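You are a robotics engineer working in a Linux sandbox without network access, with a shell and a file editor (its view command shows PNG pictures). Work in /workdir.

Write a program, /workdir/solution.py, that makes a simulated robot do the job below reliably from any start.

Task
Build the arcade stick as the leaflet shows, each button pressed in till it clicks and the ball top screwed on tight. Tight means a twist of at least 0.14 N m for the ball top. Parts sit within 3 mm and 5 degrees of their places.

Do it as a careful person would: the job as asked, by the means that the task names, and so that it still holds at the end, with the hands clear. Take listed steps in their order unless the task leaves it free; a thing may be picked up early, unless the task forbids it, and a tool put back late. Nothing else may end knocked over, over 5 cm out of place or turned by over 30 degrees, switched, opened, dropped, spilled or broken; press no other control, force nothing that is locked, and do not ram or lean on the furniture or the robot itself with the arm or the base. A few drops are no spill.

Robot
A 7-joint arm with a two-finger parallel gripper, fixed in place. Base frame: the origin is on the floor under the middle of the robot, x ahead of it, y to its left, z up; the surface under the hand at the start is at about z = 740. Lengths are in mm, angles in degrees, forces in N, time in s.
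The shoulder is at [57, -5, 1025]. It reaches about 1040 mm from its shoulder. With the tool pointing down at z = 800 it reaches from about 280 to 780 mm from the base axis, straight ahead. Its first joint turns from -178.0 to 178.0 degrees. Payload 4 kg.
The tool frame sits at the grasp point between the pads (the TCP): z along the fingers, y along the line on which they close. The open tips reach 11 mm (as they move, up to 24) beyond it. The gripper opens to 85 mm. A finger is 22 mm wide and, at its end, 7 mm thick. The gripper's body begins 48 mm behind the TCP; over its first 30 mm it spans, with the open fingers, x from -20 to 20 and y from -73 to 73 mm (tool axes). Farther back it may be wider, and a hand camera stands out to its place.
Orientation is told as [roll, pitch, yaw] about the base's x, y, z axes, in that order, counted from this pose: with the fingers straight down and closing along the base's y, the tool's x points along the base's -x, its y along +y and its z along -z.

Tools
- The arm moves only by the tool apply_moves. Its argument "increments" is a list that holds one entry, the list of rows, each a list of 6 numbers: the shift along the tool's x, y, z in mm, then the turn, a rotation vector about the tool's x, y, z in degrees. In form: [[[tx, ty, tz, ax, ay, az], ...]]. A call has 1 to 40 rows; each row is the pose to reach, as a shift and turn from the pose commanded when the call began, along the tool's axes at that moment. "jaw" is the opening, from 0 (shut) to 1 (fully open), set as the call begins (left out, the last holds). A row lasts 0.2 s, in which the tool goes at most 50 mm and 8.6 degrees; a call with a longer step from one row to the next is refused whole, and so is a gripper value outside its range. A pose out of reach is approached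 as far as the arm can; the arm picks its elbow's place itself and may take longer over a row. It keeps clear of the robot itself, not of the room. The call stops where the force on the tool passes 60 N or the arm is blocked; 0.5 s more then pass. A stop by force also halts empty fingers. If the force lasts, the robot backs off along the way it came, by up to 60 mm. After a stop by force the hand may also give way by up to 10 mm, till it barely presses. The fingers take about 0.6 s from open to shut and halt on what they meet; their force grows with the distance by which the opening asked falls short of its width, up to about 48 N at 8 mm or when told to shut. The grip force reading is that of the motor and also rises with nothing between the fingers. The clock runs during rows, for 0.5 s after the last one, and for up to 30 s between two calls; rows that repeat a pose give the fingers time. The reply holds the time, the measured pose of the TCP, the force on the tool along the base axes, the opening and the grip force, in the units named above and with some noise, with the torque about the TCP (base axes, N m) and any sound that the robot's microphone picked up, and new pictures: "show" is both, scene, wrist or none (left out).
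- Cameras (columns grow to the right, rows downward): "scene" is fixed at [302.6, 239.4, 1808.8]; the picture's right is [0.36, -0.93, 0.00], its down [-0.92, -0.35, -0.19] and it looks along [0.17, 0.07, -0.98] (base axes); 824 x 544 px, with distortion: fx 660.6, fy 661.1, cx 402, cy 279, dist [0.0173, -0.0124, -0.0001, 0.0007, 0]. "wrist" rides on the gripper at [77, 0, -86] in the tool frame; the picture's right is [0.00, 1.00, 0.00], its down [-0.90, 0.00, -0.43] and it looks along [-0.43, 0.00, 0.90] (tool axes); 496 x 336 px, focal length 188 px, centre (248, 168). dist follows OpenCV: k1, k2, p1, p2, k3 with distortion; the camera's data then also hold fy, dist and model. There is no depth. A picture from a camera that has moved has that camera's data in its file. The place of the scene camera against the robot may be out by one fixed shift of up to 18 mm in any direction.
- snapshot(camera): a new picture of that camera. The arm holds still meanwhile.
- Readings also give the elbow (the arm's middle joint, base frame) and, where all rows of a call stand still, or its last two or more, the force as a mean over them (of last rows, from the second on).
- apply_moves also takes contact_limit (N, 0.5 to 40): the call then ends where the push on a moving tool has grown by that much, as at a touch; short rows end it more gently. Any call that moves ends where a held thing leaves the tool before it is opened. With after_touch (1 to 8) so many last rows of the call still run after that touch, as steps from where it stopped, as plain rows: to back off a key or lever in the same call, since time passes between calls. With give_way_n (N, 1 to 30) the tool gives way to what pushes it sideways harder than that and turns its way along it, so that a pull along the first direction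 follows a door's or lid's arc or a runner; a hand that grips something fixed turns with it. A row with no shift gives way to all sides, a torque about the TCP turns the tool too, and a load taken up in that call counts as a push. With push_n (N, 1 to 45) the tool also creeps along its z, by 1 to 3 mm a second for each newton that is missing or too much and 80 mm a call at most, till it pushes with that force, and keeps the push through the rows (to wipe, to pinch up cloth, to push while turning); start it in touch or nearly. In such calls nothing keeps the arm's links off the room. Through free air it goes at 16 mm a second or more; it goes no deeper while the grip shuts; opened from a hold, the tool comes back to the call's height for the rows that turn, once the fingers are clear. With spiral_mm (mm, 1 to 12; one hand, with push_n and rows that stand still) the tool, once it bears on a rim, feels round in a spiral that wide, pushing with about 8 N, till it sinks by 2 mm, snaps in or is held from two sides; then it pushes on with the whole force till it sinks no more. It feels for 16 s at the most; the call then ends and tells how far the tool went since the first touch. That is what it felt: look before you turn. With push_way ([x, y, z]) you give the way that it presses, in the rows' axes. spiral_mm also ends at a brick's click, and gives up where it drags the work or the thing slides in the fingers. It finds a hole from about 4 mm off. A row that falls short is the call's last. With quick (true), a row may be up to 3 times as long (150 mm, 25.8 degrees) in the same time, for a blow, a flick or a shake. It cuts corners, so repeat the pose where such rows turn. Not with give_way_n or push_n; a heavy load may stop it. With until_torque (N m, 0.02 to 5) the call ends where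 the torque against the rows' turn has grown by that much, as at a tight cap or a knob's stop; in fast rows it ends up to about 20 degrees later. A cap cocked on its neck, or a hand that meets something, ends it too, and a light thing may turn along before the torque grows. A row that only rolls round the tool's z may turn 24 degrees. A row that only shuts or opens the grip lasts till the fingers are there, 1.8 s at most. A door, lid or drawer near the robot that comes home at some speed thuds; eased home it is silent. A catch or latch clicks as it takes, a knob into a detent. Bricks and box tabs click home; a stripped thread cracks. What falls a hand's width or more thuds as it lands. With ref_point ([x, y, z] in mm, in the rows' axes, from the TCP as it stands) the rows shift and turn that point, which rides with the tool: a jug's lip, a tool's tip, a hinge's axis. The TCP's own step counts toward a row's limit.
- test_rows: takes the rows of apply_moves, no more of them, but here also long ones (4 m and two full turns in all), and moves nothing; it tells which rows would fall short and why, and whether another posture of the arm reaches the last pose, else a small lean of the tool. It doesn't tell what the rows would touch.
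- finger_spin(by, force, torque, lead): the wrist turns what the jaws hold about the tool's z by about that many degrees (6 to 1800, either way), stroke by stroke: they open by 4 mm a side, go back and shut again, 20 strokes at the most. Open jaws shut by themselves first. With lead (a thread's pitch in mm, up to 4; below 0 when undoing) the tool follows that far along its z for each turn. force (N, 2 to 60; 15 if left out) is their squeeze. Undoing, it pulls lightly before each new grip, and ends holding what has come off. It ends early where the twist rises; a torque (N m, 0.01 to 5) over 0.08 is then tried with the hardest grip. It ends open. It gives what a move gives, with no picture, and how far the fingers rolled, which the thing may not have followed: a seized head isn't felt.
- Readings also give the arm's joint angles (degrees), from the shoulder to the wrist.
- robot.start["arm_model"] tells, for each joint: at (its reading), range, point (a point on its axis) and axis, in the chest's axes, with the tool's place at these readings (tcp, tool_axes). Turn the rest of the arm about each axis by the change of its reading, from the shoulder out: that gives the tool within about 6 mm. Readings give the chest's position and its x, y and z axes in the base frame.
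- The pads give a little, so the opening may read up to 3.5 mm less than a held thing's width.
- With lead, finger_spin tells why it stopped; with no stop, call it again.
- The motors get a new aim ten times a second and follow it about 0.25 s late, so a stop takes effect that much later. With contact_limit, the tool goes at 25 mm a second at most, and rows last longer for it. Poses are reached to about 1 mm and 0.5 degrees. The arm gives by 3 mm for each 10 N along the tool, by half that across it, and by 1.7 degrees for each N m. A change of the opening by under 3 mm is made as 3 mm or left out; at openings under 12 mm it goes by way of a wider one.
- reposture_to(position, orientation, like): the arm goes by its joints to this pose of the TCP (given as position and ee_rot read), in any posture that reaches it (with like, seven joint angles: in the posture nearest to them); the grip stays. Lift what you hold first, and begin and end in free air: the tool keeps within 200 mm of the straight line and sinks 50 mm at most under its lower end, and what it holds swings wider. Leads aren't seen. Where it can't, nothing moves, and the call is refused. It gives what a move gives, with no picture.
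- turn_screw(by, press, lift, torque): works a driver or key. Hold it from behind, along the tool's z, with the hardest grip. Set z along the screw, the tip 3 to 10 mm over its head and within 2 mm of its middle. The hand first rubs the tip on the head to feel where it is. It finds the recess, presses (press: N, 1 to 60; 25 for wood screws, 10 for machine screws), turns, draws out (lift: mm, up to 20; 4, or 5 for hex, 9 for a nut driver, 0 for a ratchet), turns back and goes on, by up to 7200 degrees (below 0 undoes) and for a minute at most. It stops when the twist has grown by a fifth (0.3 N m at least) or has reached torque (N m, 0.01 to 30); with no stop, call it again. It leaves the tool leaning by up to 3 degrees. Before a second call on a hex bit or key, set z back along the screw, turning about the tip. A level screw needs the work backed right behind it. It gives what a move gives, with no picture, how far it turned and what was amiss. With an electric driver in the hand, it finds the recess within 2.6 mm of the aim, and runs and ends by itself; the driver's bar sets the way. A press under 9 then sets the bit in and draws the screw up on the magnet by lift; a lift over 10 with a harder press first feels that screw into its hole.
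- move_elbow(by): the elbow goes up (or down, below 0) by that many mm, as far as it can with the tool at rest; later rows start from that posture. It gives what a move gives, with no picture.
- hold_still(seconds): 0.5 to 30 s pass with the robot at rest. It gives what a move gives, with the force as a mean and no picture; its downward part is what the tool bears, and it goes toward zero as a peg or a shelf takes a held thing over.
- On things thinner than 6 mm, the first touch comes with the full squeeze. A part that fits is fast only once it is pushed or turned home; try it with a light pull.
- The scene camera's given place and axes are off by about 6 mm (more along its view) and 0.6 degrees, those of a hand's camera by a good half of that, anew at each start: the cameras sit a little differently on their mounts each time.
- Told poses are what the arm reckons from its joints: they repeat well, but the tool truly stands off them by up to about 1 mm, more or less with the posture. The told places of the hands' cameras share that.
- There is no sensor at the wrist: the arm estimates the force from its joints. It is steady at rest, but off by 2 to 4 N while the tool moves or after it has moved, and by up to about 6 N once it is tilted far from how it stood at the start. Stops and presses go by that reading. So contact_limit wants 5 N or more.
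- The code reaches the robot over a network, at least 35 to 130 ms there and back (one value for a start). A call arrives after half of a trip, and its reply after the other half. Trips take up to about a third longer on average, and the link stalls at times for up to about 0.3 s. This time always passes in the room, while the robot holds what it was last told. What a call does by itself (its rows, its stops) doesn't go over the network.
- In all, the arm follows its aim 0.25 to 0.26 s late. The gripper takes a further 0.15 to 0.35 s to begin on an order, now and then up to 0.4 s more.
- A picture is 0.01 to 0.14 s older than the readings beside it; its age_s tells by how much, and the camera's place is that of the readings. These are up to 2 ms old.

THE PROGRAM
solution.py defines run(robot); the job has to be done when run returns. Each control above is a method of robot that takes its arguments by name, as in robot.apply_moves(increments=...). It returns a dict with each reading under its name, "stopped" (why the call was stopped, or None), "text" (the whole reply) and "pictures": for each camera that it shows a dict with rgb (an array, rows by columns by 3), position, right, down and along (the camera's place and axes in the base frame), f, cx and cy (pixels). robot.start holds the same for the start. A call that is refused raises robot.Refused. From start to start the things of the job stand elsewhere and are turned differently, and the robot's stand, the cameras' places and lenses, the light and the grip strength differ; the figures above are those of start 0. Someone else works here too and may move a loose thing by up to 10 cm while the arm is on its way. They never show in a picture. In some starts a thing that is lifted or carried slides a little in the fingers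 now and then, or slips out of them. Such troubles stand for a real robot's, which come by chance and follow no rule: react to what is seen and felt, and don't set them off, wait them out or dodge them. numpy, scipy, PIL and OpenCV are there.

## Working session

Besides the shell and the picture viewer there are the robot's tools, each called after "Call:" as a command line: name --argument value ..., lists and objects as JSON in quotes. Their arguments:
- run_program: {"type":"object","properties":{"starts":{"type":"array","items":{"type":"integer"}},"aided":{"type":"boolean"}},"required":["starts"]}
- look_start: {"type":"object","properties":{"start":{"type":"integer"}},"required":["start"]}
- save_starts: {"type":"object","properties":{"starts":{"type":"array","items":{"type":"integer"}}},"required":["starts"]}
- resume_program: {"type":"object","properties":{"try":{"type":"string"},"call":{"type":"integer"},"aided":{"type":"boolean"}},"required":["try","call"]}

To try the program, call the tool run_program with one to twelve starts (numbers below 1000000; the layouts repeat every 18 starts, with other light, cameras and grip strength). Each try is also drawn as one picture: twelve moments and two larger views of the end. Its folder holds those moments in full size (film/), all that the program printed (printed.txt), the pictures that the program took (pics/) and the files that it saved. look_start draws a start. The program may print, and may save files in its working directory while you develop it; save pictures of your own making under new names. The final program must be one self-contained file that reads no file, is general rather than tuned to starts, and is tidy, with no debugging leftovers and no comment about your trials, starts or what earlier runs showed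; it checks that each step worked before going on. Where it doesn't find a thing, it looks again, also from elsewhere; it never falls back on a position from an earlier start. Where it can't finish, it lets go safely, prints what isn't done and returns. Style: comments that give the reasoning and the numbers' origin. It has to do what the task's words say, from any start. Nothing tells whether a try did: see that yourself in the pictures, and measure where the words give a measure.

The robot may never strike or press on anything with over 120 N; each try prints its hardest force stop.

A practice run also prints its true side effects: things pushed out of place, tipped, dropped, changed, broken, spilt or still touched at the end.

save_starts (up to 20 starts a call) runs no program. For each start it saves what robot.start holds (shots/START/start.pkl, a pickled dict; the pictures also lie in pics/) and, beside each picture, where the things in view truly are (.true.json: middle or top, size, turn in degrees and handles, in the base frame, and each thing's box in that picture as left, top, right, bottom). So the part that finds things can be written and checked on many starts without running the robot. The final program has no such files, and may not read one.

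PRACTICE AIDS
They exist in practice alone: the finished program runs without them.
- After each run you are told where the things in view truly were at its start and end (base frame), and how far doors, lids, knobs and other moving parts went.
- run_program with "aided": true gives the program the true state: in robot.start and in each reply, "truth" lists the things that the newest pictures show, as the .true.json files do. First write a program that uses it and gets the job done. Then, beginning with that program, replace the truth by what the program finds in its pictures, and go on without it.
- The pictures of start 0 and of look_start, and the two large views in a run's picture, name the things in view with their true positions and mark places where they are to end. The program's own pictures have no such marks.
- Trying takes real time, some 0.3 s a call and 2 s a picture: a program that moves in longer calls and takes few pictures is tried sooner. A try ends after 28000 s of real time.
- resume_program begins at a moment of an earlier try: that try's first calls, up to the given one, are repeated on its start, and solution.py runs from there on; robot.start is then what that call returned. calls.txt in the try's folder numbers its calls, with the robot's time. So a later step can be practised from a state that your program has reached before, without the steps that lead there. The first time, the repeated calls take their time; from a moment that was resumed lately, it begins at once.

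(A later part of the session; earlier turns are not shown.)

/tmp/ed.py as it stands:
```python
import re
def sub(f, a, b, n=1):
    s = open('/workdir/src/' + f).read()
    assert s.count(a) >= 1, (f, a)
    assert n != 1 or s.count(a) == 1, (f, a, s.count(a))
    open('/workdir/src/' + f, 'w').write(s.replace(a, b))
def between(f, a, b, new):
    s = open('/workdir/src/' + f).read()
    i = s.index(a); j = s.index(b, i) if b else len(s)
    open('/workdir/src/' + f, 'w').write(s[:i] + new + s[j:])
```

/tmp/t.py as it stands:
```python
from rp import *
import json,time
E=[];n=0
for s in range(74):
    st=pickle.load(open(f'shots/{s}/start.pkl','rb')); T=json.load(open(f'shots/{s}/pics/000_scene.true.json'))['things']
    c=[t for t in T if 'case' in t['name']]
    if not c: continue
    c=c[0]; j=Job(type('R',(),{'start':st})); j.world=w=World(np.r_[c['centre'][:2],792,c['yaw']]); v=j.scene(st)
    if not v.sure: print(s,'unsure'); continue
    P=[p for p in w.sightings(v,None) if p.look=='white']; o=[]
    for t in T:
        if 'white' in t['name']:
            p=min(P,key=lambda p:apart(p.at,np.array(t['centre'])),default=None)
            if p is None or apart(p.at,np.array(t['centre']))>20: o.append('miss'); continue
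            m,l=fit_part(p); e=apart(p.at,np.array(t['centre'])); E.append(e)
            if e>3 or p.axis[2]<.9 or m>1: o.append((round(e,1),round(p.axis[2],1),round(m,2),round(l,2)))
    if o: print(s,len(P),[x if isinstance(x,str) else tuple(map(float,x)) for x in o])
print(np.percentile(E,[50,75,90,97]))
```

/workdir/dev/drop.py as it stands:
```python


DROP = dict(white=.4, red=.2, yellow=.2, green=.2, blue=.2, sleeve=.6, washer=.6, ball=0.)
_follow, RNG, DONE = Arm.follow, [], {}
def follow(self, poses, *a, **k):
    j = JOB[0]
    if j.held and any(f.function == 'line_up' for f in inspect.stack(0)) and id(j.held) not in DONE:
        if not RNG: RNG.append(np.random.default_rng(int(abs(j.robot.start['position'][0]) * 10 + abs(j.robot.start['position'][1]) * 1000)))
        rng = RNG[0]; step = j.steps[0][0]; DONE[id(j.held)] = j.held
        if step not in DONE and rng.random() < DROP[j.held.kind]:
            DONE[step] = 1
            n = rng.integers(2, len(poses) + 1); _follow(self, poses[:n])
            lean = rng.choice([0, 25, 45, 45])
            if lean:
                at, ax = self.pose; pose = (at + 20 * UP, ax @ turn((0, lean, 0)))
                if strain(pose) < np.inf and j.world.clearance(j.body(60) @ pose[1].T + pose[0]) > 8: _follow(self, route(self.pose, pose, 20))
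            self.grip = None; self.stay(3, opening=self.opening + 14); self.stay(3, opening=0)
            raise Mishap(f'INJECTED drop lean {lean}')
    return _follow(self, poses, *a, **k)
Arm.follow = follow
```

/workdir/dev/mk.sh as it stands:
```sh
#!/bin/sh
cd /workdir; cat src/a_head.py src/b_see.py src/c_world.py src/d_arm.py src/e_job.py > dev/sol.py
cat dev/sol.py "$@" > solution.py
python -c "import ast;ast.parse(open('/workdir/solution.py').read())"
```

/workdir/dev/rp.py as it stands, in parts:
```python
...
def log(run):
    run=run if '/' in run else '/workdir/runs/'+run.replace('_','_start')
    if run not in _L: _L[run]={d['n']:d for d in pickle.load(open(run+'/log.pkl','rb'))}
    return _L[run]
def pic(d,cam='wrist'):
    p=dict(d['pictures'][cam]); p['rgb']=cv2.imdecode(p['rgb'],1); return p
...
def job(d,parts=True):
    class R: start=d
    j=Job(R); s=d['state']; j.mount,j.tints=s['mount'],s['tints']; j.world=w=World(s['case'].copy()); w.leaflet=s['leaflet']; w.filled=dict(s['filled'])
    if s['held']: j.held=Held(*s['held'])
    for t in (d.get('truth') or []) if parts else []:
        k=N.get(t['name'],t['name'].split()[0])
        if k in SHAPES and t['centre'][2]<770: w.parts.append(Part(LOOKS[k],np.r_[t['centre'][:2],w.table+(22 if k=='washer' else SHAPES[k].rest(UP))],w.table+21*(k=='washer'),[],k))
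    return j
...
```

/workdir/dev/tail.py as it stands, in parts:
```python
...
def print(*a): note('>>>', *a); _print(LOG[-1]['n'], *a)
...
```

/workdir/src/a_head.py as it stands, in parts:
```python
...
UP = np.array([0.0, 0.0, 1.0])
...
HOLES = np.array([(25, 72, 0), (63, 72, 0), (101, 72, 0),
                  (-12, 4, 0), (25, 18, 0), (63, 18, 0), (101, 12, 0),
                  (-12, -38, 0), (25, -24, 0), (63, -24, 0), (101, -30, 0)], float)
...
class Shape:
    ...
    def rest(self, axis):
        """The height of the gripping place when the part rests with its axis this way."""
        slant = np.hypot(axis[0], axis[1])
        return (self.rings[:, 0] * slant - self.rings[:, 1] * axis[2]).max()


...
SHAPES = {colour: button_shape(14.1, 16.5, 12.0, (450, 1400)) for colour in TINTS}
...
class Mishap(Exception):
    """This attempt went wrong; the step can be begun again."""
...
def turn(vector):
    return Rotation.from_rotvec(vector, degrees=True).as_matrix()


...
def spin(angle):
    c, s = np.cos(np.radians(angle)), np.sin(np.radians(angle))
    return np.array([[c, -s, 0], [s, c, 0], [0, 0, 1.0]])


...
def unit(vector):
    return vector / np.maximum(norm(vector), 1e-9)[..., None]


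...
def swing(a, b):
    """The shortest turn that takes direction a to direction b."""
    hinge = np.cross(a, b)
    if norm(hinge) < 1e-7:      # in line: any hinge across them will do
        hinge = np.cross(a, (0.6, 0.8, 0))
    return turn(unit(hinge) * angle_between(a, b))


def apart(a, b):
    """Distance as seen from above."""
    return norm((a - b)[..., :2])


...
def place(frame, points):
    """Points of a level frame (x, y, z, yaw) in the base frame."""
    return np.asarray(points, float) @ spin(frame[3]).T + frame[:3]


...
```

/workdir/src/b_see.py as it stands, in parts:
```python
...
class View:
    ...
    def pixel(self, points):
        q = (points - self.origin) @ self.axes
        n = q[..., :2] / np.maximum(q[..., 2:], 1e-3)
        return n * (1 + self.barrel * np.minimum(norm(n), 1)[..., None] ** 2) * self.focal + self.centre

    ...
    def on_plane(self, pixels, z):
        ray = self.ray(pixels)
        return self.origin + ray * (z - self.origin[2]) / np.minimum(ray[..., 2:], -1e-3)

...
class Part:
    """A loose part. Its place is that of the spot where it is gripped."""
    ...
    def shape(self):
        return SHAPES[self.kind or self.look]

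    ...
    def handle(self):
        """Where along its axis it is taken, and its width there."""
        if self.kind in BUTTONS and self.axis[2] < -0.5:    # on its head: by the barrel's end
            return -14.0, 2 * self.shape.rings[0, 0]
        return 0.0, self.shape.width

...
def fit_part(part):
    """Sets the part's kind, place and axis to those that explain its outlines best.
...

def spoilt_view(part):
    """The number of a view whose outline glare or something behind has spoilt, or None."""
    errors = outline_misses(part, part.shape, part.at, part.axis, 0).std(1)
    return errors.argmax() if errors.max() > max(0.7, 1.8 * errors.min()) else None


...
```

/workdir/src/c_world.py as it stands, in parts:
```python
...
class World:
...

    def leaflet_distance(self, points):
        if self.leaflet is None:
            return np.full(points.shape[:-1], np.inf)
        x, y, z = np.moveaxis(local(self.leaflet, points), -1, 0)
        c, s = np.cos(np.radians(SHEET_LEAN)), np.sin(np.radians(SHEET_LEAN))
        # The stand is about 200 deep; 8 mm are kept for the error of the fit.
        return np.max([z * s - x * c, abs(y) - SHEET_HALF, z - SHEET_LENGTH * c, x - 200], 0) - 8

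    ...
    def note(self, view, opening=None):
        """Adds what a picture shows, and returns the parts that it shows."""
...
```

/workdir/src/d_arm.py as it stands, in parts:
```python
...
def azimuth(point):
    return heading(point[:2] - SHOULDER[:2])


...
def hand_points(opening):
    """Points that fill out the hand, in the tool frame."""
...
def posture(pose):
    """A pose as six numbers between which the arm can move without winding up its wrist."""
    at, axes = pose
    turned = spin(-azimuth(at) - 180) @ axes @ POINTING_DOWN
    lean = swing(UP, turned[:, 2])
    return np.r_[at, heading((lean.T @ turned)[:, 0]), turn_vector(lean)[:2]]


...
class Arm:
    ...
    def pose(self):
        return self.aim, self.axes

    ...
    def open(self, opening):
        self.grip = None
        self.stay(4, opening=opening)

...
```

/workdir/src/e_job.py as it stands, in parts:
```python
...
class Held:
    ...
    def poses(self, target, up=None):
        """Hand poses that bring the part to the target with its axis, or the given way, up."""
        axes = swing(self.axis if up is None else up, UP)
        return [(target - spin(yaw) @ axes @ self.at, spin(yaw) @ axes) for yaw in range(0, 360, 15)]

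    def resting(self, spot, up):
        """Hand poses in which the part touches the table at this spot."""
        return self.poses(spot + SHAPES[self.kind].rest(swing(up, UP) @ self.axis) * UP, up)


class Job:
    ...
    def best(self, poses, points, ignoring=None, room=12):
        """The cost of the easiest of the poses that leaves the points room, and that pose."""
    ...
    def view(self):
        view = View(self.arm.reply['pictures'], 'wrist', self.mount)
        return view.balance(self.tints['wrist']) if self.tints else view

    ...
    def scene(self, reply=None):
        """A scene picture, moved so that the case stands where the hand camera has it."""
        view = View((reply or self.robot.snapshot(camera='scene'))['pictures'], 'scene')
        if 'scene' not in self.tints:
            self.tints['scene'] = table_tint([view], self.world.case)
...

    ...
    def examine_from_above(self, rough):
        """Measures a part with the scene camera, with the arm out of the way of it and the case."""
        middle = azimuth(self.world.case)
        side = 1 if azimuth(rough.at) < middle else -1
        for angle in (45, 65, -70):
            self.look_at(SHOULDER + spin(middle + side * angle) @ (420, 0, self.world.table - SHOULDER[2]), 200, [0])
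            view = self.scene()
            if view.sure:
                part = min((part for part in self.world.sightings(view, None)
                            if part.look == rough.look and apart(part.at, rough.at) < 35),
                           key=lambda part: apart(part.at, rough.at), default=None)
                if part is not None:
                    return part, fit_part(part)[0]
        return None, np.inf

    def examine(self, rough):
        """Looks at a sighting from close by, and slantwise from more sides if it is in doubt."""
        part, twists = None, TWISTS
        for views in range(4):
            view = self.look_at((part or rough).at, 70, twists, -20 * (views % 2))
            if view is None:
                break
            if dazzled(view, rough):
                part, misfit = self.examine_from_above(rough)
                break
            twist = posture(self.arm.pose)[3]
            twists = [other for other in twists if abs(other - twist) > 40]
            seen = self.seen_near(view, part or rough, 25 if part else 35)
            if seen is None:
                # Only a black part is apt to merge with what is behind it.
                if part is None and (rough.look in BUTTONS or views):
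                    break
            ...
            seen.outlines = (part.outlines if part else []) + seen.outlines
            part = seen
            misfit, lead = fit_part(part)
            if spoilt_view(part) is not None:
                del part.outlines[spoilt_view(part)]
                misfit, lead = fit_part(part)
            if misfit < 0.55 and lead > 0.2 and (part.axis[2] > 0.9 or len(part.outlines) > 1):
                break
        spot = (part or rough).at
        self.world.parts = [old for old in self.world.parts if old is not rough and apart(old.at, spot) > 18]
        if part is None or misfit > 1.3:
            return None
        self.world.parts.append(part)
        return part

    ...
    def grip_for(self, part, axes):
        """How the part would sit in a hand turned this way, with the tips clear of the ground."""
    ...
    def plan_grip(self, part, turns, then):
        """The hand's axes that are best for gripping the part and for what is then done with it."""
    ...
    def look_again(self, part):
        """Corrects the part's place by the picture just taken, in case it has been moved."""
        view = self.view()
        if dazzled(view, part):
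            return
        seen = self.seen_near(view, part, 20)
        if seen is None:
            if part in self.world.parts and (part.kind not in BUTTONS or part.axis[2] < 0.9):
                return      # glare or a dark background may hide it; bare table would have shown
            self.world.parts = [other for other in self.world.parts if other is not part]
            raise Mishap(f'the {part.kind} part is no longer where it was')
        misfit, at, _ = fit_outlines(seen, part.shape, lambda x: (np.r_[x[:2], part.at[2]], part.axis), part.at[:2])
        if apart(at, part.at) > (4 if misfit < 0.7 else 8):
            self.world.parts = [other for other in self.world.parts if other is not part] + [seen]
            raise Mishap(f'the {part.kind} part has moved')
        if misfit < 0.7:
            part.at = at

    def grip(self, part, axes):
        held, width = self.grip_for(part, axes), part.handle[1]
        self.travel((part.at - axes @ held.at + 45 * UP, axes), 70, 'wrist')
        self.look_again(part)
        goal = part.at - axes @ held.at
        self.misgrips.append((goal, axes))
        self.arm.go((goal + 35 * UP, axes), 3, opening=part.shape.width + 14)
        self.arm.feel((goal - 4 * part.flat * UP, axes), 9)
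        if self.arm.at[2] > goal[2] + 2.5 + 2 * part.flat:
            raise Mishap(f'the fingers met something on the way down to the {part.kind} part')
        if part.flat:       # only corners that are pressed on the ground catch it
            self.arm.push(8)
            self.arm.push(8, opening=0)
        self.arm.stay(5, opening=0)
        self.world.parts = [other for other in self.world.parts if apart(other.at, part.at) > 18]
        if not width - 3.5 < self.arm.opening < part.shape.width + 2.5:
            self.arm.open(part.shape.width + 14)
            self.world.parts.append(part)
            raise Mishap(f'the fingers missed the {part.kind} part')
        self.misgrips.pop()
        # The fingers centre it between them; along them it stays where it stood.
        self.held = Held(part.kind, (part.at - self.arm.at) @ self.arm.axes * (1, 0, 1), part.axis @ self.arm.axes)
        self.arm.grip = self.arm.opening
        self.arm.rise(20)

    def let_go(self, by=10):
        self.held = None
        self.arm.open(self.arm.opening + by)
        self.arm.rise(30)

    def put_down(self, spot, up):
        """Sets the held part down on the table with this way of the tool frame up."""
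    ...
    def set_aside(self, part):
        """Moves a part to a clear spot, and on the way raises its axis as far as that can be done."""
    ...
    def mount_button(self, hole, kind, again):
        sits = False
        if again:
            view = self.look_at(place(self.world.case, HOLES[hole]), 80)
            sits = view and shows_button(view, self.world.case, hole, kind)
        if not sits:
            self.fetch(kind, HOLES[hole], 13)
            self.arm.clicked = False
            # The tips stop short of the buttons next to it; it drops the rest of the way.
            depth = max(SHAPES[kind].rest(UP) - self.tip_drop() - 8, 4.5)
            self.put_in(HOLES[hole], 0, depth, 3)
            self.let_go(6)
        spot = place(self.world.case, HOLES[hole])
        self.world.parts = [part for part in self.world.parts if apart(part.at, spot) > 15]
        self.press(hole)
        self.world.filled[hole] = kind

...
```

```bash
cd /workdir && cat > /tmp/p.py <<'E'
import sys; sys.path.insert(0,'/tmp')
from ed import *
sub('b_see.py', "def spoilt_view(", '''def place_by_cap(view, part):
    """Where a standing button is, by the sides and far edge of its flange: its barrel may not show."""
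    cap = view.on_plane(view.pixel(view.origin + 100 * part.outlines[-1][1]), part.at[2] + 1)
    away = unit((part.at - view.origin) * (1, 1, 0))
    side = np.cross(UP, away)
    radius = np.ptp(cap @ side) / 2
    return ((cap @ side).max() - radius) * side + ((cap @ away).max() - radius) * away + part.at[2] * UP


def spoilt_view(''')
sub('e_job.py', """                    return part, fit_part(part)[0]
        return None, np.inf""", """                    part.kind, part.at = part.look, place_by_cap(view, part)
                    return part
        return None""")
sub('e_job.py', "part, misfit = self.examine_from_above(rough)", "part, misfit = self.examine_from_above(rough), 0")
sub('e_job.py', '"""Measures a part with the scene camera, with', '"""Measures a white button with the scene camera, with')
E
python /tmp/p.py; sh dev/mk.sh dev/tail.py; sed -i 's/m,l=fit_part(p); e=/m,l=0,0; p.at=place_by_cap(v,p); e=/' /tmp/t.py; ./py /tmp/t.py
```

```text
2 2 ['miss']
4 2 ['miss']
5 3 [(5.6, 1.0, 0.0, 0.0), (3.8, 1.0, 0.0, 0.0)]
9 2 ['miss', (3.1, 1.0, 0.0, 0.0)]
15 3 [(3.5, 1.0, 0.0, 0.0), (4.3, 1.0, 0.0, 0.0)]
17 unsure
20 2 ['miss']
23 3 [(3.8, 1.0, 0.0, 0.0)]
24 3 [(5.0, 1.0, 0.0, 0.0), (3.8, 1.0, 0.0, 0.0)]
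36 1 ['miss']
38 2 ['miss']
40 unsure
41 3 [(5.1, 1.0, 0.0, 0.0), (4.5, 1.0, 0.0, 0.0), (3.9, 1.0, 0.0, 0.0)]
45 2 ['miss']
50 3 [(8.3, 1.0, 0.0, 0.0)]
52 2 ['miss']
59 3 [(5.2, 1.0, 0.0, 0.0), (3.7, 1.0, 0.0, 0.0), (3.2, 1.0, 0.0, 0.0)]
63 3 [(3.5, 1.0, 0.0, 0.0), (4.0, 1.0, 0.0, 0.0), (7.0, 1.0, 0.0, 0.0)]
68 1 ['miss', 'miss']
72 2 ['miss']
[0.9 1.6 2.9 4.5]
```

```bash
cd /workdir && cat > /tmp/p.py <<'E'
import sys; sys.path.insert(0,'/tmp')
from ed import *
sub('e_job.py', """    def grip(self, part, axes):
        held, width""", """    def close_on(self, part, axes):
        held, width""")
sub('e_job.py', """        self.world.parts = [other for other in self.world.parts if apart(other.at, part.at) > 18]
        if not width - 3.5 < self.arm.opening < part.shape.width + 2.5:
            self.arm.open(part.shape.width + 14)
            self.world.parts.append(part)
            raise Mishap(f'the fingers missed the {part.kind} part')
        self.misgrips.pop()
""", """        if not width - 3.5 < self.arm.opening < part.shape.width + 2.5:
            self.arm.open(part.shape.width + 14)
            raise Mishap(f'the fingers missed the {part.kind} part')
        self.misgrips.pop()

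    def grip(self, part, axes):
        if part.seen_from > 500:
            # The scene camera's place may be a few mm out. A pinch crosswise to the grip lines it up.
            across = self.plan_grip(part, [spin(angle) @ axes for angle in (90, -90)],
                                    lambda held, _: held.poses(part.at + 30 * UP))
            if across is not None:
                self.close_on(part, across)
                self.let_go(14)
        self.close_on(part, axes)
        self.world.forget(part.at, 18)
""")
sub('e_job.py', """        spot = place(self.world.case, HOLES[hole])
        self.world.parts = [part for part in self.world.parts if apart(part.at, spot) > 15]
""", """        self.world.forget(place(self.world.case, HOLES[hole]), 15)
""")
sub('e_job.py', """        spot = (part or rough).at
        self.world.parts = [old for old in self.world.parts if old is not rough and apart(old.at, spot) > 18]
""", """        self.world.forget(rough.at, 0)
        self.world.forget((part or rough).at, 18)
""")
sub('e_job.py', """            self.world.parts = [other for other in self.world.parts if other is not part]
""", """            self.world.forget(part.at, 0)
""")
sub('e_job.py', """            self.world.parts = [other for other in self.world.parts if other is not part] + [seen]
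""", """            self.world.forget(part.at, 22)
            self.world.parts.append(seen)
""")
sub('c_world.py', """    def leaflet_distance(""", """    def forget(self, spot, within):
        self.parts = [part for part in self.parts if apart(part.at, spot) > within]

    def leaflet_distance(""")
E
python /tmp/p.py; sh dev/mk.sh dev/tail.py dev/drop.py; cat > /tmp/t.py <<'E'
from rp import *
import time
L=log('014_14'); d=L[216]; j=job(d); w=j.world
w.note(j.scene({'pictures':{'scene':pic(L[0],'scene')}}))
w.parts=[p for p in w.parts if apart(p.at,np.array([560,165,0]))>30]
p=Part('red',np.array([560,165,0.]),w.table,[(np.zeros(3),None)]); w.parts.append(p)
def grip(part,axes):
    j.held=j.grip_for(part,axes); print('  grip',posture((part.at,axes))[3:],end=' '); w.parts.remove(part); j.w=part.handle[1]
def put(spot,up):
    c,b=j.best(j.held.resting(spot,up),hand_points(j.w+6)); print('  put',spot[:2],round(c,1), b and posture(b)[3:], b and (b[1]@j.held.axis)); w.parts.append(p)
j.grip,j.put_down=grip,put
for kind,tilt in (('red',180),('red',84),('white',84),('sleeve',90),('ball',104),('ball',54)):
  for az in (0,45,100,200,290)[:1 if tilt==180 else 9]:
    p.kind=kind; p.axis=spin(az)@turn((0,tilt,0))@UP; p.at[2]=w.table+p.shape.rest(p.axis); print(kind,tilt,az,end=' '); t=time.time()
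    try: j.set_aside(p)
    except Mishap as e: print(e)
E
./py /tmp/t.py
```

```text
red 180 0   grip [-105.    48.3  -12.9]   put [580. 140.] 2.9 [-117.3  -40.9   21.1] [0.3 1.  0.1]
red 84 0   grip [-18.3  -9.4 -28.5]   put [580. 140.] 2.8 [-106.7   51.7  -15.5] [ 0. -0.  1.]
red 84 45   grip [ 26.7  13.5 -26.8]   put [580. 140.] 2.8 [-106.7   51.7  -15.5] [ 0. -0.  1.]
red 84 100   grip [-98.3  39.6  -5.7]   put [580. 140.] 0.9 [-118.8  -38.6   21.2] [0. 0. 1.]
red 84 200   grip [1.7 0.  0. ]   put [580. 140.] 0.0 [ 1.2 -0.   0. ] [-1.  -0.3  0.1]
red 84 290   grip [ 91.7 -40.   -1.2]   put [580. 140.] 0.9 [-118.8  -38.6   21.2] [0. 0. 1.]
white 84 0   grip [-18.3  -6.3 -19. ]   put [580. 140.] 3.0 [106.7 -61.3 -18.4] [-0.  0.  1.]
white 84 45   grip [ 26.7   9.  -17.9]   put [580. 140.] 3.0 [106.7 -61.3 -18.4] [-0.  0.  1.]
white 84 100   grip [81.7 19.8 -2.9]   put [580. 140.] 3.0 [106.7 -61.3 -18.4] [-0.  0.  1.]
white 84 200   grip [1.7 0.  0. ]   put [580. 140.] 0.5 [ 1.2 -0.   0. ] [-1.  -0.3  0.1]
white 84 290   grip [-88.3 -20.   -0.6]   put [580. 140.] 3.0 [106.7 -61.3 -18.4] [-0.  0.  1.]
sleeve 90 0   grip [-18.3 -11.  -33.2]   put [580. 140.] 4.3 [107.3 -52.5 -16.4] [-0.  0.  1.]
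sleeve 90 45   grip [ 26.7  15.7 -31.3]   put [580. 140.] 4.3 [107.3 -52.5 -16.4] [0. 0. 1.]
sleeve 90 100   grip [81.7 34.6 -5. ]   put [580. 140.] 4.3 [107.3 -52.5 -16.4] [-0.  0.  1.]
sleeve 90 200   grip [1.7 0.  0. ]   put [580. 140.] 14.9 [ 1.2 -0.   0. ] [-1.  -0.3  0. ]
sleeve 90 290   grip [-88.3 -40.   -1.2]   put [580. 140.] 3.5 [107.2 -47.8 -14.8] [ 0. -0.  1.]
ball 104 0   grip [-18.3 -11.  -33.2]   put [580. 140.] 1.4 [30.2 -7.5 13. ] [0.6 0.6 0.6]
ball 104 45   grip [ 26.7  15.7 -31.3]   put [580. 140.] 1.4 [30.2 -7.5 13. ] [0.6 0.6 0.6]
ball 104 100   grip [81.7 34.6 -5. ]   put [580. 140.] 1.4 [30.2 -7.5 13. ] [0.6 0.6 0.6]
ball 104 200   grip [ 1.7 -0.3 10. ]   put [580. 140.] 3.3 [-44.3 -27.9 -28.6] [-0.7  0.4  0.6]
ball 104 290   grip [-88.3 -40.   -1.2]   put [580. 140.] 0.8 [-0.1  0.  10. ] [0.8 0.2 0.6]
ball 54 0   grip [-18.3 -11.  -33.2]   put [580. 140.] 2.8 [ 45.3 -13.5  13.4] [0. 0. 1.]
ball 54 45   grip [ 26.7  15.7 -31.3]   put [580. 140.] 2.8 [ 45.3 -13.5  13.4] [0. 0. 1.]
ball 54 100   grip [81.7 34.6 -5. ]   put [580. 140.] 2.8 [ 45.3 -13.5  13.4] [ 0. -0.  1.]
ball 54 200   grip [ 1.7 -0.3 10. ]   put [580. 140.] 4.5 [-119.   -38.5   21.3] [0. 0. 1.]
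ball 54 290   grip [-88.3 -45.   -1.4]   put [580. 140.] 1.2 [-0.1  0.   9. ] [0. 0. 1.]
```

```bash
cd /workdir && cat > /tmp/p.py <<'E'
import sys; sys.path.insert(0,'/tmp')
from ed import *
sub('e_job.py', """        return self.poses(spot + SHAPES[self.kind].rest(swing(up, UP) @ self.axis) * UP, up)
""", """        poses = self.poses(spot + SHAPES[self.kind].rest(swing(up, UP) @ self.axis) * UP, up)
        # One that lies with its top toward the robot could not be raised: the wrist doesn't bend up.
        return [pose for pose in poses if pose[1] @ self.axis @ spin(azimuth(spot))[:, 0] > -0.4]
""")
E
python /tmp/p.py; sh dev/mk.sh dev/tail.py dev/drop.py; ./py /tmp/t.py | grep -E " (200|180) "
```

```text
red 180 0   grip [-105.    48.3  -12.9]   put [580. 140.] 2.9 [-117.3  -40.9   21.1] [0.3 1.  0.1]
red 84 200   grip [ 1.7  0.2 -5. ]   put [580. 140.] 0.4 [74.8  4.8 -1.3] [-0.  -1.   0.1]
white 84 200   grip [1.7 0.  0. ]   put [580. 140.] 1.0 [-73.8  -0.    0. ] [-0.5  0.9  0.1]
sleeve 90 200   grip [ 1.7  0.2 -5. ]   put [580. 140.] 15.3 [74.7  4.8 -1.3] [-0. -1.  0.]
ball 104 200   grip [ 1.7 -0.3 10. ]   put [580. 140.] 3.3 [-119.1  -34.9   19.5] [0.2 0.8 0.6]
ball 54 200   grip [ 1.7 -0.3 10. ]   put [580. 140.] 4.5 [-119.   -38.5   21.3] [0. 0. 1.]
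```

Call:
run_program --starts '[14,13,2,0,15,16,17,7,69]' --aided true

```text
start 14: the program ran to its end; ended at 356 s after 170 calls; force stops 0; side effects: none; picture: runs/019_start14/film.png
truly, at the start (base frame, mm): arcade stick case middle [396.0, 424.0, 784.0], turned -45.0 degrees; shaft sleeve middle [107.0, 665.0, 753.0], turned 27.0 degrees; dust washer middle [235.0, 672.0, 762.0], turned -56.0 degrees; red button middle [464.0, 157.0, 752.0], turned -128.0 degrees; yellow button middle [284.0, 312.0, 752.0], turned 179.0 degrees; green button middle [728.0, 371.0, 752.0], turned -169.0 degrees; blue button middle [348.0, 256.0, 752.0], turned 109.0 degrees; green button middle [565.0, 293.0, 752.0], turned 58.0 degrees; blue button middle [669.0, 420.0, 752.0], turned -111.0 degrees; red button middle [702.0, 120.0, 752.0], turned 154.0 degrees; yellow button middle [632.0, 268.0, 752.0], turned -128.0 degrees; white button middle [152.0, 551.0, 752.0], turned 179.0 degrees; white button middle [233.0, 374.0, 752.0], turned 126.0 degrees; white button middle [135.0, 483.0, 752.0], turned 43.0 degrees; ball top middle [229.0, 841.0, 756.0], turned 128.0 degrees; peg block middle [235.0, 672.0, 752.0], turned -56.0 degrees
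truly, at the end (base frame, mm): arcade stick case middle [396.0, 424.0, 784.0], turned -45.0 degrees; shaft sleeve middle [107.0, 665.0, 753.0], turned 27.0 degrees; dust washer middle [235.0, 672.0, 762.0], turned -56.0 degrees; red button middle [390.0, 436.0, 787.0], turned -98.0 degrees; yellow button middle [426.0, 419.0, 787.0], turned 117.0 degrees; green button middle [360.0, 406.0, 789.0], turned -82.0 degrees; blue button middle [476.0, 362.0, 787.0], turned 163.0 degrees; green button middle [453.0, 393.0, 787.0], turned 124.0 degrees; blue button middle [669.0, 420.0, 752.0], turned -111.0 degrees; red button middle [702.0, 120.0, 752.0], turned 154.0 degrees; yellow button middle [632.0, 268.0, 752.0], turned -128.0 degrees; white button middle [518.0, 404.0, 787.0], turned 103.0 degrees; white button middle [464.0, 458.0, 787.0], turned 105.0 degrees; white button middle [491.0, 431.0, 787.0], turned -57.0 degrees; ball top middle [229.0, 841.0, 756.0], turned 128.0 degrees; peg block middle [235.0, 672.0, 752.0], turned -56.0 degrees
51 button 3 (white): INJECTED drop lean 45
147 button 8 (green): INJECTED drop lean 25
162 button 8 (green): the button is out of reach
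164 button 8 (green): the button is out of reach
166 button 8 (green): the button is out of reach
168 button 8 (green): the button is out of reach
170 button 8 (green): the button is out of reach
170 Not finished: button 8 (green) failed 6 times

start 13: the program ran to its end; ended at 1764 s after 787 calls; force stops 0; side effects: none; picture: runs/019_start13/film.png
truly, at the start (base frame, mm): arcade stick case middle [502.0, 460.0, 784.0], turned -45.0 degrees; shaft sleeve middle [177.0, 685.0, 753.0], turned -153.0 degrees; dust washer middle [314.0, 672.0, 762.0], turned -47.0 degrees; red button middle [678.0, 136.0, 752.0], turned -170.0 degrees; yellow button middle [612.0, 584.0, 752.0], turned 15.0 degrees; green button middle [490.0, 253.0, 752.0], turned 95.0 degrees; blue button middle [702.0, 72.0, 752.0], turned 49.0 degrees; green button middle [789.0, 315.0, 752.0], turned 146.0 degrees; blue button middle [670.0, 338.0, 752.0], turned 101.0 degrees; red button middle [574.0, 187.0, 752.0], turned 130.0 degrees; yellow button middle [662.0, 513.0, 752.0], turned -30.0 degrees; white button middle [543.0, 648.0, 752.0], turned -170.0 degrees; white button middle [422.0, 695.0, 752.0], turned 177.0 degrees; white button middle [304.0, 557.0, 752.0], turned 174.0 degrees; ball top middle [344.0, 757.0, 757.0], turned 128.0 degrees
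truly, at the end (base frame, mm): arcade stick case middle [502.0, 460.0, 784.0], turned -45.0 degrees; shaft sleeve middle [238.0, 563.0, 746.0], turned 166.0 degrees; dust washer middle [314.0, 672.0, 762.0], turned -47.0 degrees; red button middle [530.0, 398.0, 787.0], turned 148.0 degrees; yellow button middle [532.0, 455.0, 787.0], turned -16.0 degrees; green button middle [559.0, 428.0, 787.0], turned 41.0 degrees; blue button middle [503.0, 425.0, 787.0], turned 39.0 degrees; green button middle [467.0, 441.0, 787.0], turned 169.0 degrees; blue button middle [582.0, 397.0, 787.0], turned 71.0 degrees; red button middle [496.0, 471.0, 787.0], turned -29.0 degrees; yellow button middle [552.0, 367.0, 787.0], turned 21.0 degrees; white button middle [570.0, 493.0, 787.0], turned -178.0 degrees; white button middle [624.0, 439.0, 787.0], turned 99.0 degrees; white button middle [597.0, 466.0, 787.0], turned 59.0 degrees; ball top middle [344.0, 757.0, 757.0], turned 128.0 degrees; peg block middle [314.0, 672.0, 752.0], turned -47.0 degrees
73 button 4 (red): INJECTED drop lean 45
215 button 9 (blue): INJECTED drop lean 45
301 sleeve: INJECTED drop lean 45
411 sleeve: the sleeve part could not be made ready
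500 sleeve: the sleeve part could not be made ready
596 sleeve: the sleeve part could not be made ready
697 sleeve: the sleeve part could not be made ready
787 sleeve: the sleeve part could not be made ready
787 Not finished: sleeve failed 6 times

start 2: the program ran to its end; ended at 989 s after 439 calls; force stops 0; side effects: none; picture: runs/019_start2/film.png
truly, at the start (base frame, mm): arcade stick case middle [396.0, 424.0, 784.0], turned -45.0 degrees; shaft sleeve middle [336.0, 680.0, 753.0], turned 63.0 degrees; dust washer middle [224.0, 656.0, 762.0], turned -57.0 degrees; red button middle [590.0, 181.0, 752.0], turned 6.0 degrees; yellow button middle [717.0, 305.0, 752.0], turned -6.0 degrees; green button middle [627.0, 389.0, 752.0], turned 152.0 degrees; blue button middle [499.0, 530.0, 752.0], turned -158.0 degrees; green button middle [520.0, 202.0, 752.0], turned -92.0 degrees; blue button middle [735.0, 234.0, 752.0], turned 69.0 degrees; red button middle [601.0, 321.0, 752.0], turned 8.0 degrees; yellow button middle [494.0, 101.0, 752.0], turned -139.0 degrees; white button middle [342.0, 273.0, 752.0], turned -165.0 degrees; white button middle [291.0, 322.0, 752.0], turned 108.0 degrees; white button middle [66.0, 543.0, 752.0], turned 172.0 degrees; ball top middle [119.0, 730.0, 757.0], turned -35.0 degrees; peg block middle [224.0, 656.0, 752.0], turned -57.0 degrees
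truly, at the end (base frame, mm): arcade stick case middle [396.0, 424.0, 784.0], turned -45.0 degrees; shaft sleeve middle [322.0, 481.0, 805.0], turned 45.0 degrees; dust washer middle [309.0, 459.0, 793.0], turned -77.0 degrees; red button middle [423.0, 363.0, 787.0], turned -11.0 degrees; yellow button middle [446.0, 332.0, 787.0], turned 59.0 degrees; green button middle [453.0, 393.0, 787.0], turned 88.0 degrees; blue button middle [476.0, 362.0, 787.0], turned -103.0 degrees; green button middle [360.0, 406.0, 787.0], turned -56.0 degrees; blue button middle [397.0, 390.0, 787.0], turned 61.0 degrees; red button middle [390.0, 436.0, 787.0], turned 35.0 degrees; yellow button middle [426.0, 419.0, 787.0], turned -176.0 degrees; white button middle [491.0, 431.0, 787.0], turned -96.0 degrees; white button middle [464.0, 458.0, 787.0], turned 105.0 degrees; white button middle [518.0, 404.0, 787.0], turned 41.0 degrees; ball top middle [119.0, 730.0, 757.0], turned -35.0 degrees
58 button 3 (white): INJECTED drop lean 0
108 button 5 (yellow): INJECTED drop lean 25
239 sleeve: INJECTED drop lean 0
251 sleeve: the fingers missed the sleeve part
307 washer: INJECTED drop lean 0
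340 washer: no sleeve part is to be seen
365 washer: no washer part is to be seen
399 washer: no sleeve part is to be seen
430 washer: the arm was stopped: stopped in row 12: the arm was blocked (hand on something outside); the commanded pose is now the measured one
439 washer: the arm was stopped: stopped in row 12: the arm was blocked (hand on something outside); the commanded pose is now the measured one
439 Not finished: washer failed 6 times

start 0: the program ran to its end; ended at 1156 s after 516 calls; force stops 0; side effects: none; picture: runs/019_start0/film.png
truly, at the start (base frame, mm): arcade stick case middle [431.0, 389.0, 784.0], turned -45.0 degrees; shaft sleeve middle [300.0, 571.0, 753.0], turned -16.0 degrees; dust washer middle [200.0, 605.0, 762.0], turned -34.0 degrees; red button middle [649.0, 252.0, 752.0], turned -152.0 degrees; yellow button middle [598.0, 150.0, 752.0], turned -161.0 degrees; green button middle [300.0, 298.0, 752.0], turned -178.0 degrees; blue button middle [610.0, 430.0, 752.0], turned -131.0 degrees; green button middle [710.0, 65.0, 752.0], turned 45.0 degrees; blue button middle [562.0, 228.0, 752.0], turned 105.0 degrees; red button middle [662.0, 90.0, 752.0], turned 37.0 degrees; yellow button middle [480.0, 170.0, 752.0], turned -42.0 degrees; white button middle [64.0, 520.0, 752.0], turned -131.0 degrees; white button middle [358.0, 666.0, 752.0], turned -122.0 degrees; white button middle [227.0, 373.0, 752.0], turned -79.0 degrees; ball top middle [267.0, 697.0, 757.0], turned -1.0 degrees
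truly, at the end (base frame, mm): arcade stick case middle [431.0, 389.0, 784.0], turned -45.0 degrees; shaft sleeve middle [358.0, 446.0, 805.0], turned -8.0 degrees; dust washer middle [344.0, 424.0, 793.0], turned -49.0 degrees; red button middle [426.0, 400.0, 787.0], turned -120.0 degrees; yellow button middle [481.0, 297.0, 787.0], turned 97.0 degrees; green button middle [489.0, 357.0, 787.0], turned 101.0 degrees; blue button middle [511.0, 326.0, 787.0], turned -71.0 degrees; green button middle [396.0, 371.0, 787.0], turned 89.0 degrees; blue button middle [432.0, 354.0, 787.0], turned 112.0 degrees; red button middle [459.0, 328.0, 787.0], turned 55.0 degrees; yellow button middle [462.0, 384.0, 787.0], turned -103.0 degrees; white button middle [527.0, 396.0, 787.0], turned 118.0 degrees; white button middle [500.0, 422.0, 787.0], turned 32.0 degrees; white button middle [554.0, 369.0, 787.0], turned 136.0 degrees; ball top middle [267.0, 697.0, 757.0], turned -1.0 degrees
18 button 1 (white): INJECTED drop lean 45
114 button 5 (yellow): INJECTED drop lean 45
221 button 10 (red): INJECTED drop lean 45
318 sleeve: INJECTED drop lean 25
341 washer: INJECTED drop lean 45
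381 washer: no sleeve part is to be seen
409 washer: no sleeve part is to be seen
449 washer: no sleeve part is to be seen
487 washer: no sleeve part is to be seen
516 washer: no sleeve part is to be seen
516 Not finished: washer failed 6 times

start 15: the program ran to its end; ended at 575 s after 260 calls; force stops 0; side effects: none; picture: runs/019_start15/film.png
truly, at the start (base frame, mm): arcade stick case middle [537.0, 354.0, 784.0], turned -45.0 degrees; shaft sleeve middle [261.0, 463.0, 753.0], turned 73.0 degrees; dust washer middle [389.0, 586.0, 762.0], turned -48.0 degrees; red button middle [572.0, 100.0, 752.0], turned 101.0 degrees; yellow button middle [778.0, 229.0, 752.0], turned -118.0 degrees; green button middle [756.0, 109.0, 752.0], turned -132.0 degrees; blue button middle [590.0, 522.0, 752.0], turned 82.0 degrees; green button middle [669.0, 35.0, 752.0], turned 36.0 degrees; blue button middle [637.0, 137.0, 752.0], turned -1.0 degrees; red button middle [796.0, -18.0, 752.0], turned -54.0 degrees; yellow button middle [863.0, 74.0, 752.0], turned 53.0 degrees; white button middle [316.0, 512.0, 752.0], turned 137.0 degrees; white button middle [538.0, 617.0, 752.0], turned 119.0 degrees; white button middle [422.0, 716.0, 752.0], turned -57.0 degrees; ball top middle [233.0, 646.0, 757.0], turned 13.0 degrees
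truly, at the end (base frame, mm): arcade stick case middle [537.0, 354.0, 784.0], turned -45.0 degrees; shaft sleeve middle [261.0, 463.0, 753.0], turned 73.0 degrees; dust washer middle [389.0, 586.0, 762.0], turned -48.0 degrees; red button middle [572.0, 100.0, 752.0], turned 101.0 degrees; yellow button middle [778.0, 229.0, 752.0], turned -118.0 degrees; green button middle [756.0, 109.0, 752.0], turned -132.0 degrees; green button middle [669.0, 35.0, 752.0], turned 36.0 degrees; blue button middle [637.0, 137.0, 752.0], turned -1.0 degrees; red button middle [796.0, -18.0, 752.0], turned -54.0 degrees; yellow button middle [863.0, 74.0, 752.0], turned 53.0 degrees; white button middle [720.0, 514.0, 753.0], turned 83.0 degrees; ball top middle [233.0, 646.0, 757.0], turned 13.0 degrees
17 button 1 (white): INJECTED drop lean 45
49 button 2 (white): INJECTED drop lean 25
119 button 3 (white): no white part is to be seen
145 button 3 (white): no white part is to be seen
170 button 3 (white): no white part is to be seen
199 button 3 (white): no white part is to be seen
226 button 3 (white): no white part is to be seen
260 button 3 (white): no white part is to be seen
260 Not finished: button 3 (white) failed 6 times

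start 16: the program ran to its end; ended at 733 s after 312 calls; force stops 0; side effects: none; picture: runs/019_start16/film.png
truly, at the start (base frame, mm): arcade stick case middle [446.0, 408.0, 784.0], turned -33.0 degrees; shaft sleeve middle [111.0, 680.0, 753.0], turned 174.0 degrees; dust washer middle [262.0, 686.0, 762.0], turned -56.0 degrees; red button middle [526.0, 194.0, 752.0], turned -13.0 degrees; yellow button middle [572.0, 142.0, 752.0], turned 123.0 degrees; green button middle [626.0, 495.0, 752.0], turned -34.0 degrees; blue button middle [704.0, 227.0, 752.0], turned 129.0 degrees; green button middle [643.0, 92.0, 752.0], turned -32.0 degrees; blue button middle [708.0, 71.0, 752.0], turned 70.0 degrees; red button middle [669.0, 281.0, 752.0], turned 86.0 degrees; yellow button middle [618.0, 192.0, 752.0], turned 103.0 degrees; white button middle [243.0, 544.0, 752.0], turned 32.0 degrees; white button middle [357.0, 723.0, 752.0], turned 23.0 degrees; white button middle [200.0, 604.0, 752.0], turned -50.0 degrees; ball top middle [139.0, 545.0, 757.0], turned -69.0 degrees
truly, at the end (base frame, mm): arcade stick case middle [446.0, 408.0, 784.0], turned -33.0 degrees; shaft sleeve middle [111.0, 680.0, 753.0], turned 174.0 degrees; dust washer middle [262.0, 686.0, 762.0], turned -56.0 degrees; red button middle [438.0, 418.0, 787.0], turned -20.0 degrees; yellow button middle [477.0, 410.0, 787.0], turned 114.0 degrees; green button middle [626.0, 495.0, 752.0], turned -34.0 degrees; blue button middle [618.0, 325.0, 756.0], turned -104.0 degrees; green button middle [509.0, 389.0, 787.0], turned -38.0 degrees; blue button middle [708.0, 71.0, 752.0], turned 70.0 degrees; red button middle [672.0, 282.0, 752.0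], turned 86.0 degrees; yellow button middle [555.0, 338.0, 808.0], turned 150.0 degrees; white button middle [570.0, 413.0, 787.0], turned -44.0 degrees; white button middle [538.0, 434.0, 787.0], turned -45.0 degrees; white button middle [506.0, 455.0, 787.0], turned -83.0 degrees; ball top middle [139.0, 545.0, 757.0], turned -69.0 degrees; leaflet middle [668.0, 703.0, 873.0], turned -57.0 degrees
18 button 1 (white): the fingers missed the white part
158 button 5 (yellow): INJECTED drop lean 25
187 button 6 (green): the part slipped out of the fingers
194 button 6 (green): the green part is no longer where it was
222 button 7 (blue): the blue part is no longer where it was
231 button 7 (blue): the blue part is no longer where it was
238 button 7 (blue): the blue part is no longer where it was
248 button 7 (blue): the blue part is no longer where it was
263 button 7 (blue): INJECTED drop lean 0
312 button 7 (blue): the part slipped out of the fingers
312 Not finished: button 7 (blue) failed 6 times

start 17: the program ran to its end; ended at 199 s after 85 calls; force stops 0; side effects: none; picture: runs/019_start17/film.png
truly, at the start (base frame, mm): arcade stick case middle [502.0, 389.0, 784.0], turned -45.0 degrees; shaft sleeve middle [158.0, 520.0, 753.0], turned 163.0 degrees; dust washer middle [272.0, 565.0, 762.0], turned -12.0 degrees; red button middle [801.0, 126.0, 752.0], turned 177.0 degrees; yellow button middle [506.0, 191.0, 752.0], turned -148.0 degrees; green button middle [767.0, 196.0, 752.0], turned -172.0 degrees; blue button middle [640.0, 221.0, 752.0], turned -103.0 degrees; green button middle [791.0, 324.0, 752.0], turned -40.0 degrees; blue button middle [688.0, 154.0, 752.0], turned -4.0 degrees; red button middle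 [770.0, 59.0, 752.0], turned -87.0 degrees; yellow button middle [697.0, 298.0, 752.0], turned 57.0 degrees; white button middle [407.0, 262.0, 752.0], turned -129.0 degrees; white button middle [413.0, 656.0, 752.0], turned 105.0 degrees; white button middle [204.0, 457.0, 752.0], turned -44.0 degrees; ball top middle [193.0, 705.0, 757.0], turned -80.0 degrees; peg block middle [272.0, 565.0, 752.0], turned -12.0 degrees
truly, at the end (base frame, mm): arcade stick case middle [502.0, 389.0, 784.0], turned -45.0 degrees; shaft sleeve middle [158.0, 520.0, 753.0], turned 163.0 degrees; dust washer middle [272.0, 565.0, 762.0], turned -12.0 degrees; red button middle [801.0, 126.0, 752.0], turned 177.0 degrees; green button middle [767.0, 196.0, 752.0], turned -172.0 degrees; blue button middle [640.0, 221.0, 752.0], turned -103.0 degrees; green button middle [791.0, 324.0, 752.0], turned -40.0 degrees; blue button middle [688.0, 154.0, 752.0], turned -4.0 degrees; red button middle [770.0, 59.0, 752.0], turned -87.0 degrees; yellow button middle [697.0, 298.0, 752.0], turned 57.0 degrees; white button middle [570.0, 422.0, 789.0], turned -151.0 degrees; white button middle [413.0, 656.0, 752.0], turned 105.0 degrees; white button middle [204.0, 457.0, 752.0], turned -44.0 degrees; ball top middle [193.0, 705.0, 757.0], turned -80.0 degrees; leaflet middle [688.0, 652.0, 873.0], turned -56.0 degrees; peg block middle [272.0, 565.0, 752.0], turned -12.0 degrees
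21 button 1 (white): INJECTED drop lean 45
77 button 1 (white): the button is out of reach
79 button 1 (white): the button is out of reach
81 button 1 (white): the button is out of reach
83 button 1 (white): the button is out of reach
85 button 1 (white): the button is out of reach
85 Not finished: button 1 (white) failed 6 times

start 7: the program ran to its end; ended at 902 s after 339 calls; force stops 0; side effects: none; picture: runs/019_start7/film.png
truly, at the start (base frame, mm): arcade stick case middle [396.0, 354.0, 784.0], turned -45.0 degrees; shaft sleeve middle [547.0, 393.0, 753.0], turned -120.0 degrees; dust washer middle [244.0, 643.0, 762.0], turned -49.0 degrees; red button middle [630.0, 202.0, 752.0], turned 74.0 degrees; yellow button middle [561.0, 90.0, 752.0], turned -5.0 degrees; green button middle [324.0, 195.0, 752.0], turned 130.0 degrees; blue button middle [457.0, 97.0, 752.0], turned 65.0 degrees; green button middle [220.0, 303.0, 752.0], turned 98.0 degrees; blue button middle [503.0, 186.0, 752.0], turned -137.0 degrees; red button middle [367.0, 146.0, 752.0], turned -29.0 degrees; yellow button middle [652.0, 389.0, 752.0], turned 106.0 degrees; white button middle [168.0, 462.0, 752.0], turned -53.0 degrees; white button middle [102.0, 450.0, 752.0], turned -12.0 degrees; white button middle [467.0, 564.0, 752.0], turned 139.0 degrees; ball top middle [46.0, 535.0, 757.0], turned 134.0 degrees
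truly, at the end (base frame, mm): arcade stick case middle [396.0, 354.0, 784.0], turned -45.0 degrees; shaft sleeve middle [322.0, 410.0, 805.0], turned -175.0 degrees; dust washer middle [321.0, 410.0, 793.0], turned -71.0 degrees; red button middle [423.0, 292.0, 787.0], turned 83.0 degrees; yellow button middle [446.0, 261.0, 787.0], turned 153.0 degrees; green button middle [360.0, 335.0, 787.0], turned -90.0 degrees; blue button middle [396.0, 319.0, 787.0], turned 53.0 degrees; green button middle [453.0, 322.0, 787.0], turned 6.0 degrees; blue button middle [476.0, 291.0, 787.0], turned 154.0 degrees; red button middle [390.0, 365.0, 787.0], turned 17.0 degrees; yellow button middle [426.0, 349.0, 787.0], turned 110.0 degrees; white button middle [491.0, 360.0, 787.0], turned -148.0 degrees; white button middle [518.0, 333.0, 787.0], turned -114.0 degrees; white button middle [464.0, 387.0, 787.0], turned 119.0 degrees; ball top middle [322.0, 410.0, 836.0], turned 107.0 degrees; peg block middle [244.0, 643.0, 752.0], turned -49.0 degrees
75 button 4 (red): INJECTED drop lean 25
126 button 6 (green): INJECTED drop lean 25
240 button 11 (yellow): INJECTED drop lean 45
291 sleeve: INJECTED drop lean 45
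339 The arcade stick is built.

start 69: the program ran to its end; ended at 346 s after 129 calls; force stops 0; side effects: none; picture: runs/019_start69/film.png
truly, at the start (base frame, mm): arcade stick case middle [537.0, 354.0, 784.0], turned -45.0 degrees; shaft sleeve middle [261.0, 463.0, 753.0], turned 73.0 degrees; dust washer middle [389.0, 586.0, 762.0], turned -48.0 degrees; red button middle [572.0, 100.0, 752.0], turned 101.0 degrees; yellow button middle [778.0, 229.0, 752.0], turned -118.0 degrees; green button middle [756.0, 109.0, 752.0], turned -132.0 degrees; blue button middle [590.0, 522.0, 752.0], turned 82.0 degrees; green button middle [669.0, 35.0, 752.0], turned 36.0 degrees; blue button middle [637.0, 137.0, 752.0], turned -1.0 degrees; red button middle [796.0, -18.0, 752.0], turned -54.0 degrees; yellow button middle [863.0, 74.0, 752.0], turned 53.0 degrees; white button middle [316.0, 512.0, 752.0], turned 137.0 degrees; white button middle [538.0, 617.0, 752.0], turned 119.0 degrees; white button middle [422.0, 716.0, 752.0], turned -57.0 degrees; ball top middle [233.0, 646.0, 757.0], turned 13.0 degrees
truly, at the end (base frame, mm): arcade stick case middle [537.0, 354.0, 784.0], turned -45.0 degrees; shaft sleeve middle [261.0, 463.0, 753.0], turned 73.0 degrees; dust washer middle [389.0, 586.0, 762.0], turned -48.0 degrees; red button middle [572.0, 100.0, 752.0], turned 101.0 degrees; yellow button middle [778.0, 229.0, 752.0], turned -118.0 degrees; green button middle [756.0, 109.0, 752.0], turned -132.0 degrees; blue button middle [592.0, 522.0, 752.0], turned 82.0 degrees; green button middle [669.0, 35.0, 752.0], turned 36.0 degrees; blue button middle [637.0, 137.0, 752.0], turned -1.0 degrees; red button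 middle [796.0, -18.0, 752.0], turned -54.0 degrees; yellow button middle [863.0, 74.0, 752.0], turned 53.0 degrees; white button middle [633.0, 360.0, 787.0], turned 51.0 degrees; white button middle [606.0, 387.0, 787.0], turned 97.0 degrees; white button middle [662.0, 332.0, 800.0], turned -48.0 degrees; ball top middle [233.0, 646.0, 757.0], turned 13.0 degrees; leaflet middle [780.0, 615.0, 873.0], turned -50.0 degrees
55 button 3 (white): INJECTED drop lean 45
68 button 3 (white): the fingers missed the white part
81 button 3 (white): the fingers missed the white part
95 button 3 (white): the fingers missed the white part
108 button 3 (white): the fingers missed the white part
129 button 3 (white): the button stands on the panel
129 Not finished: button 3 (white) failed 6 times
```

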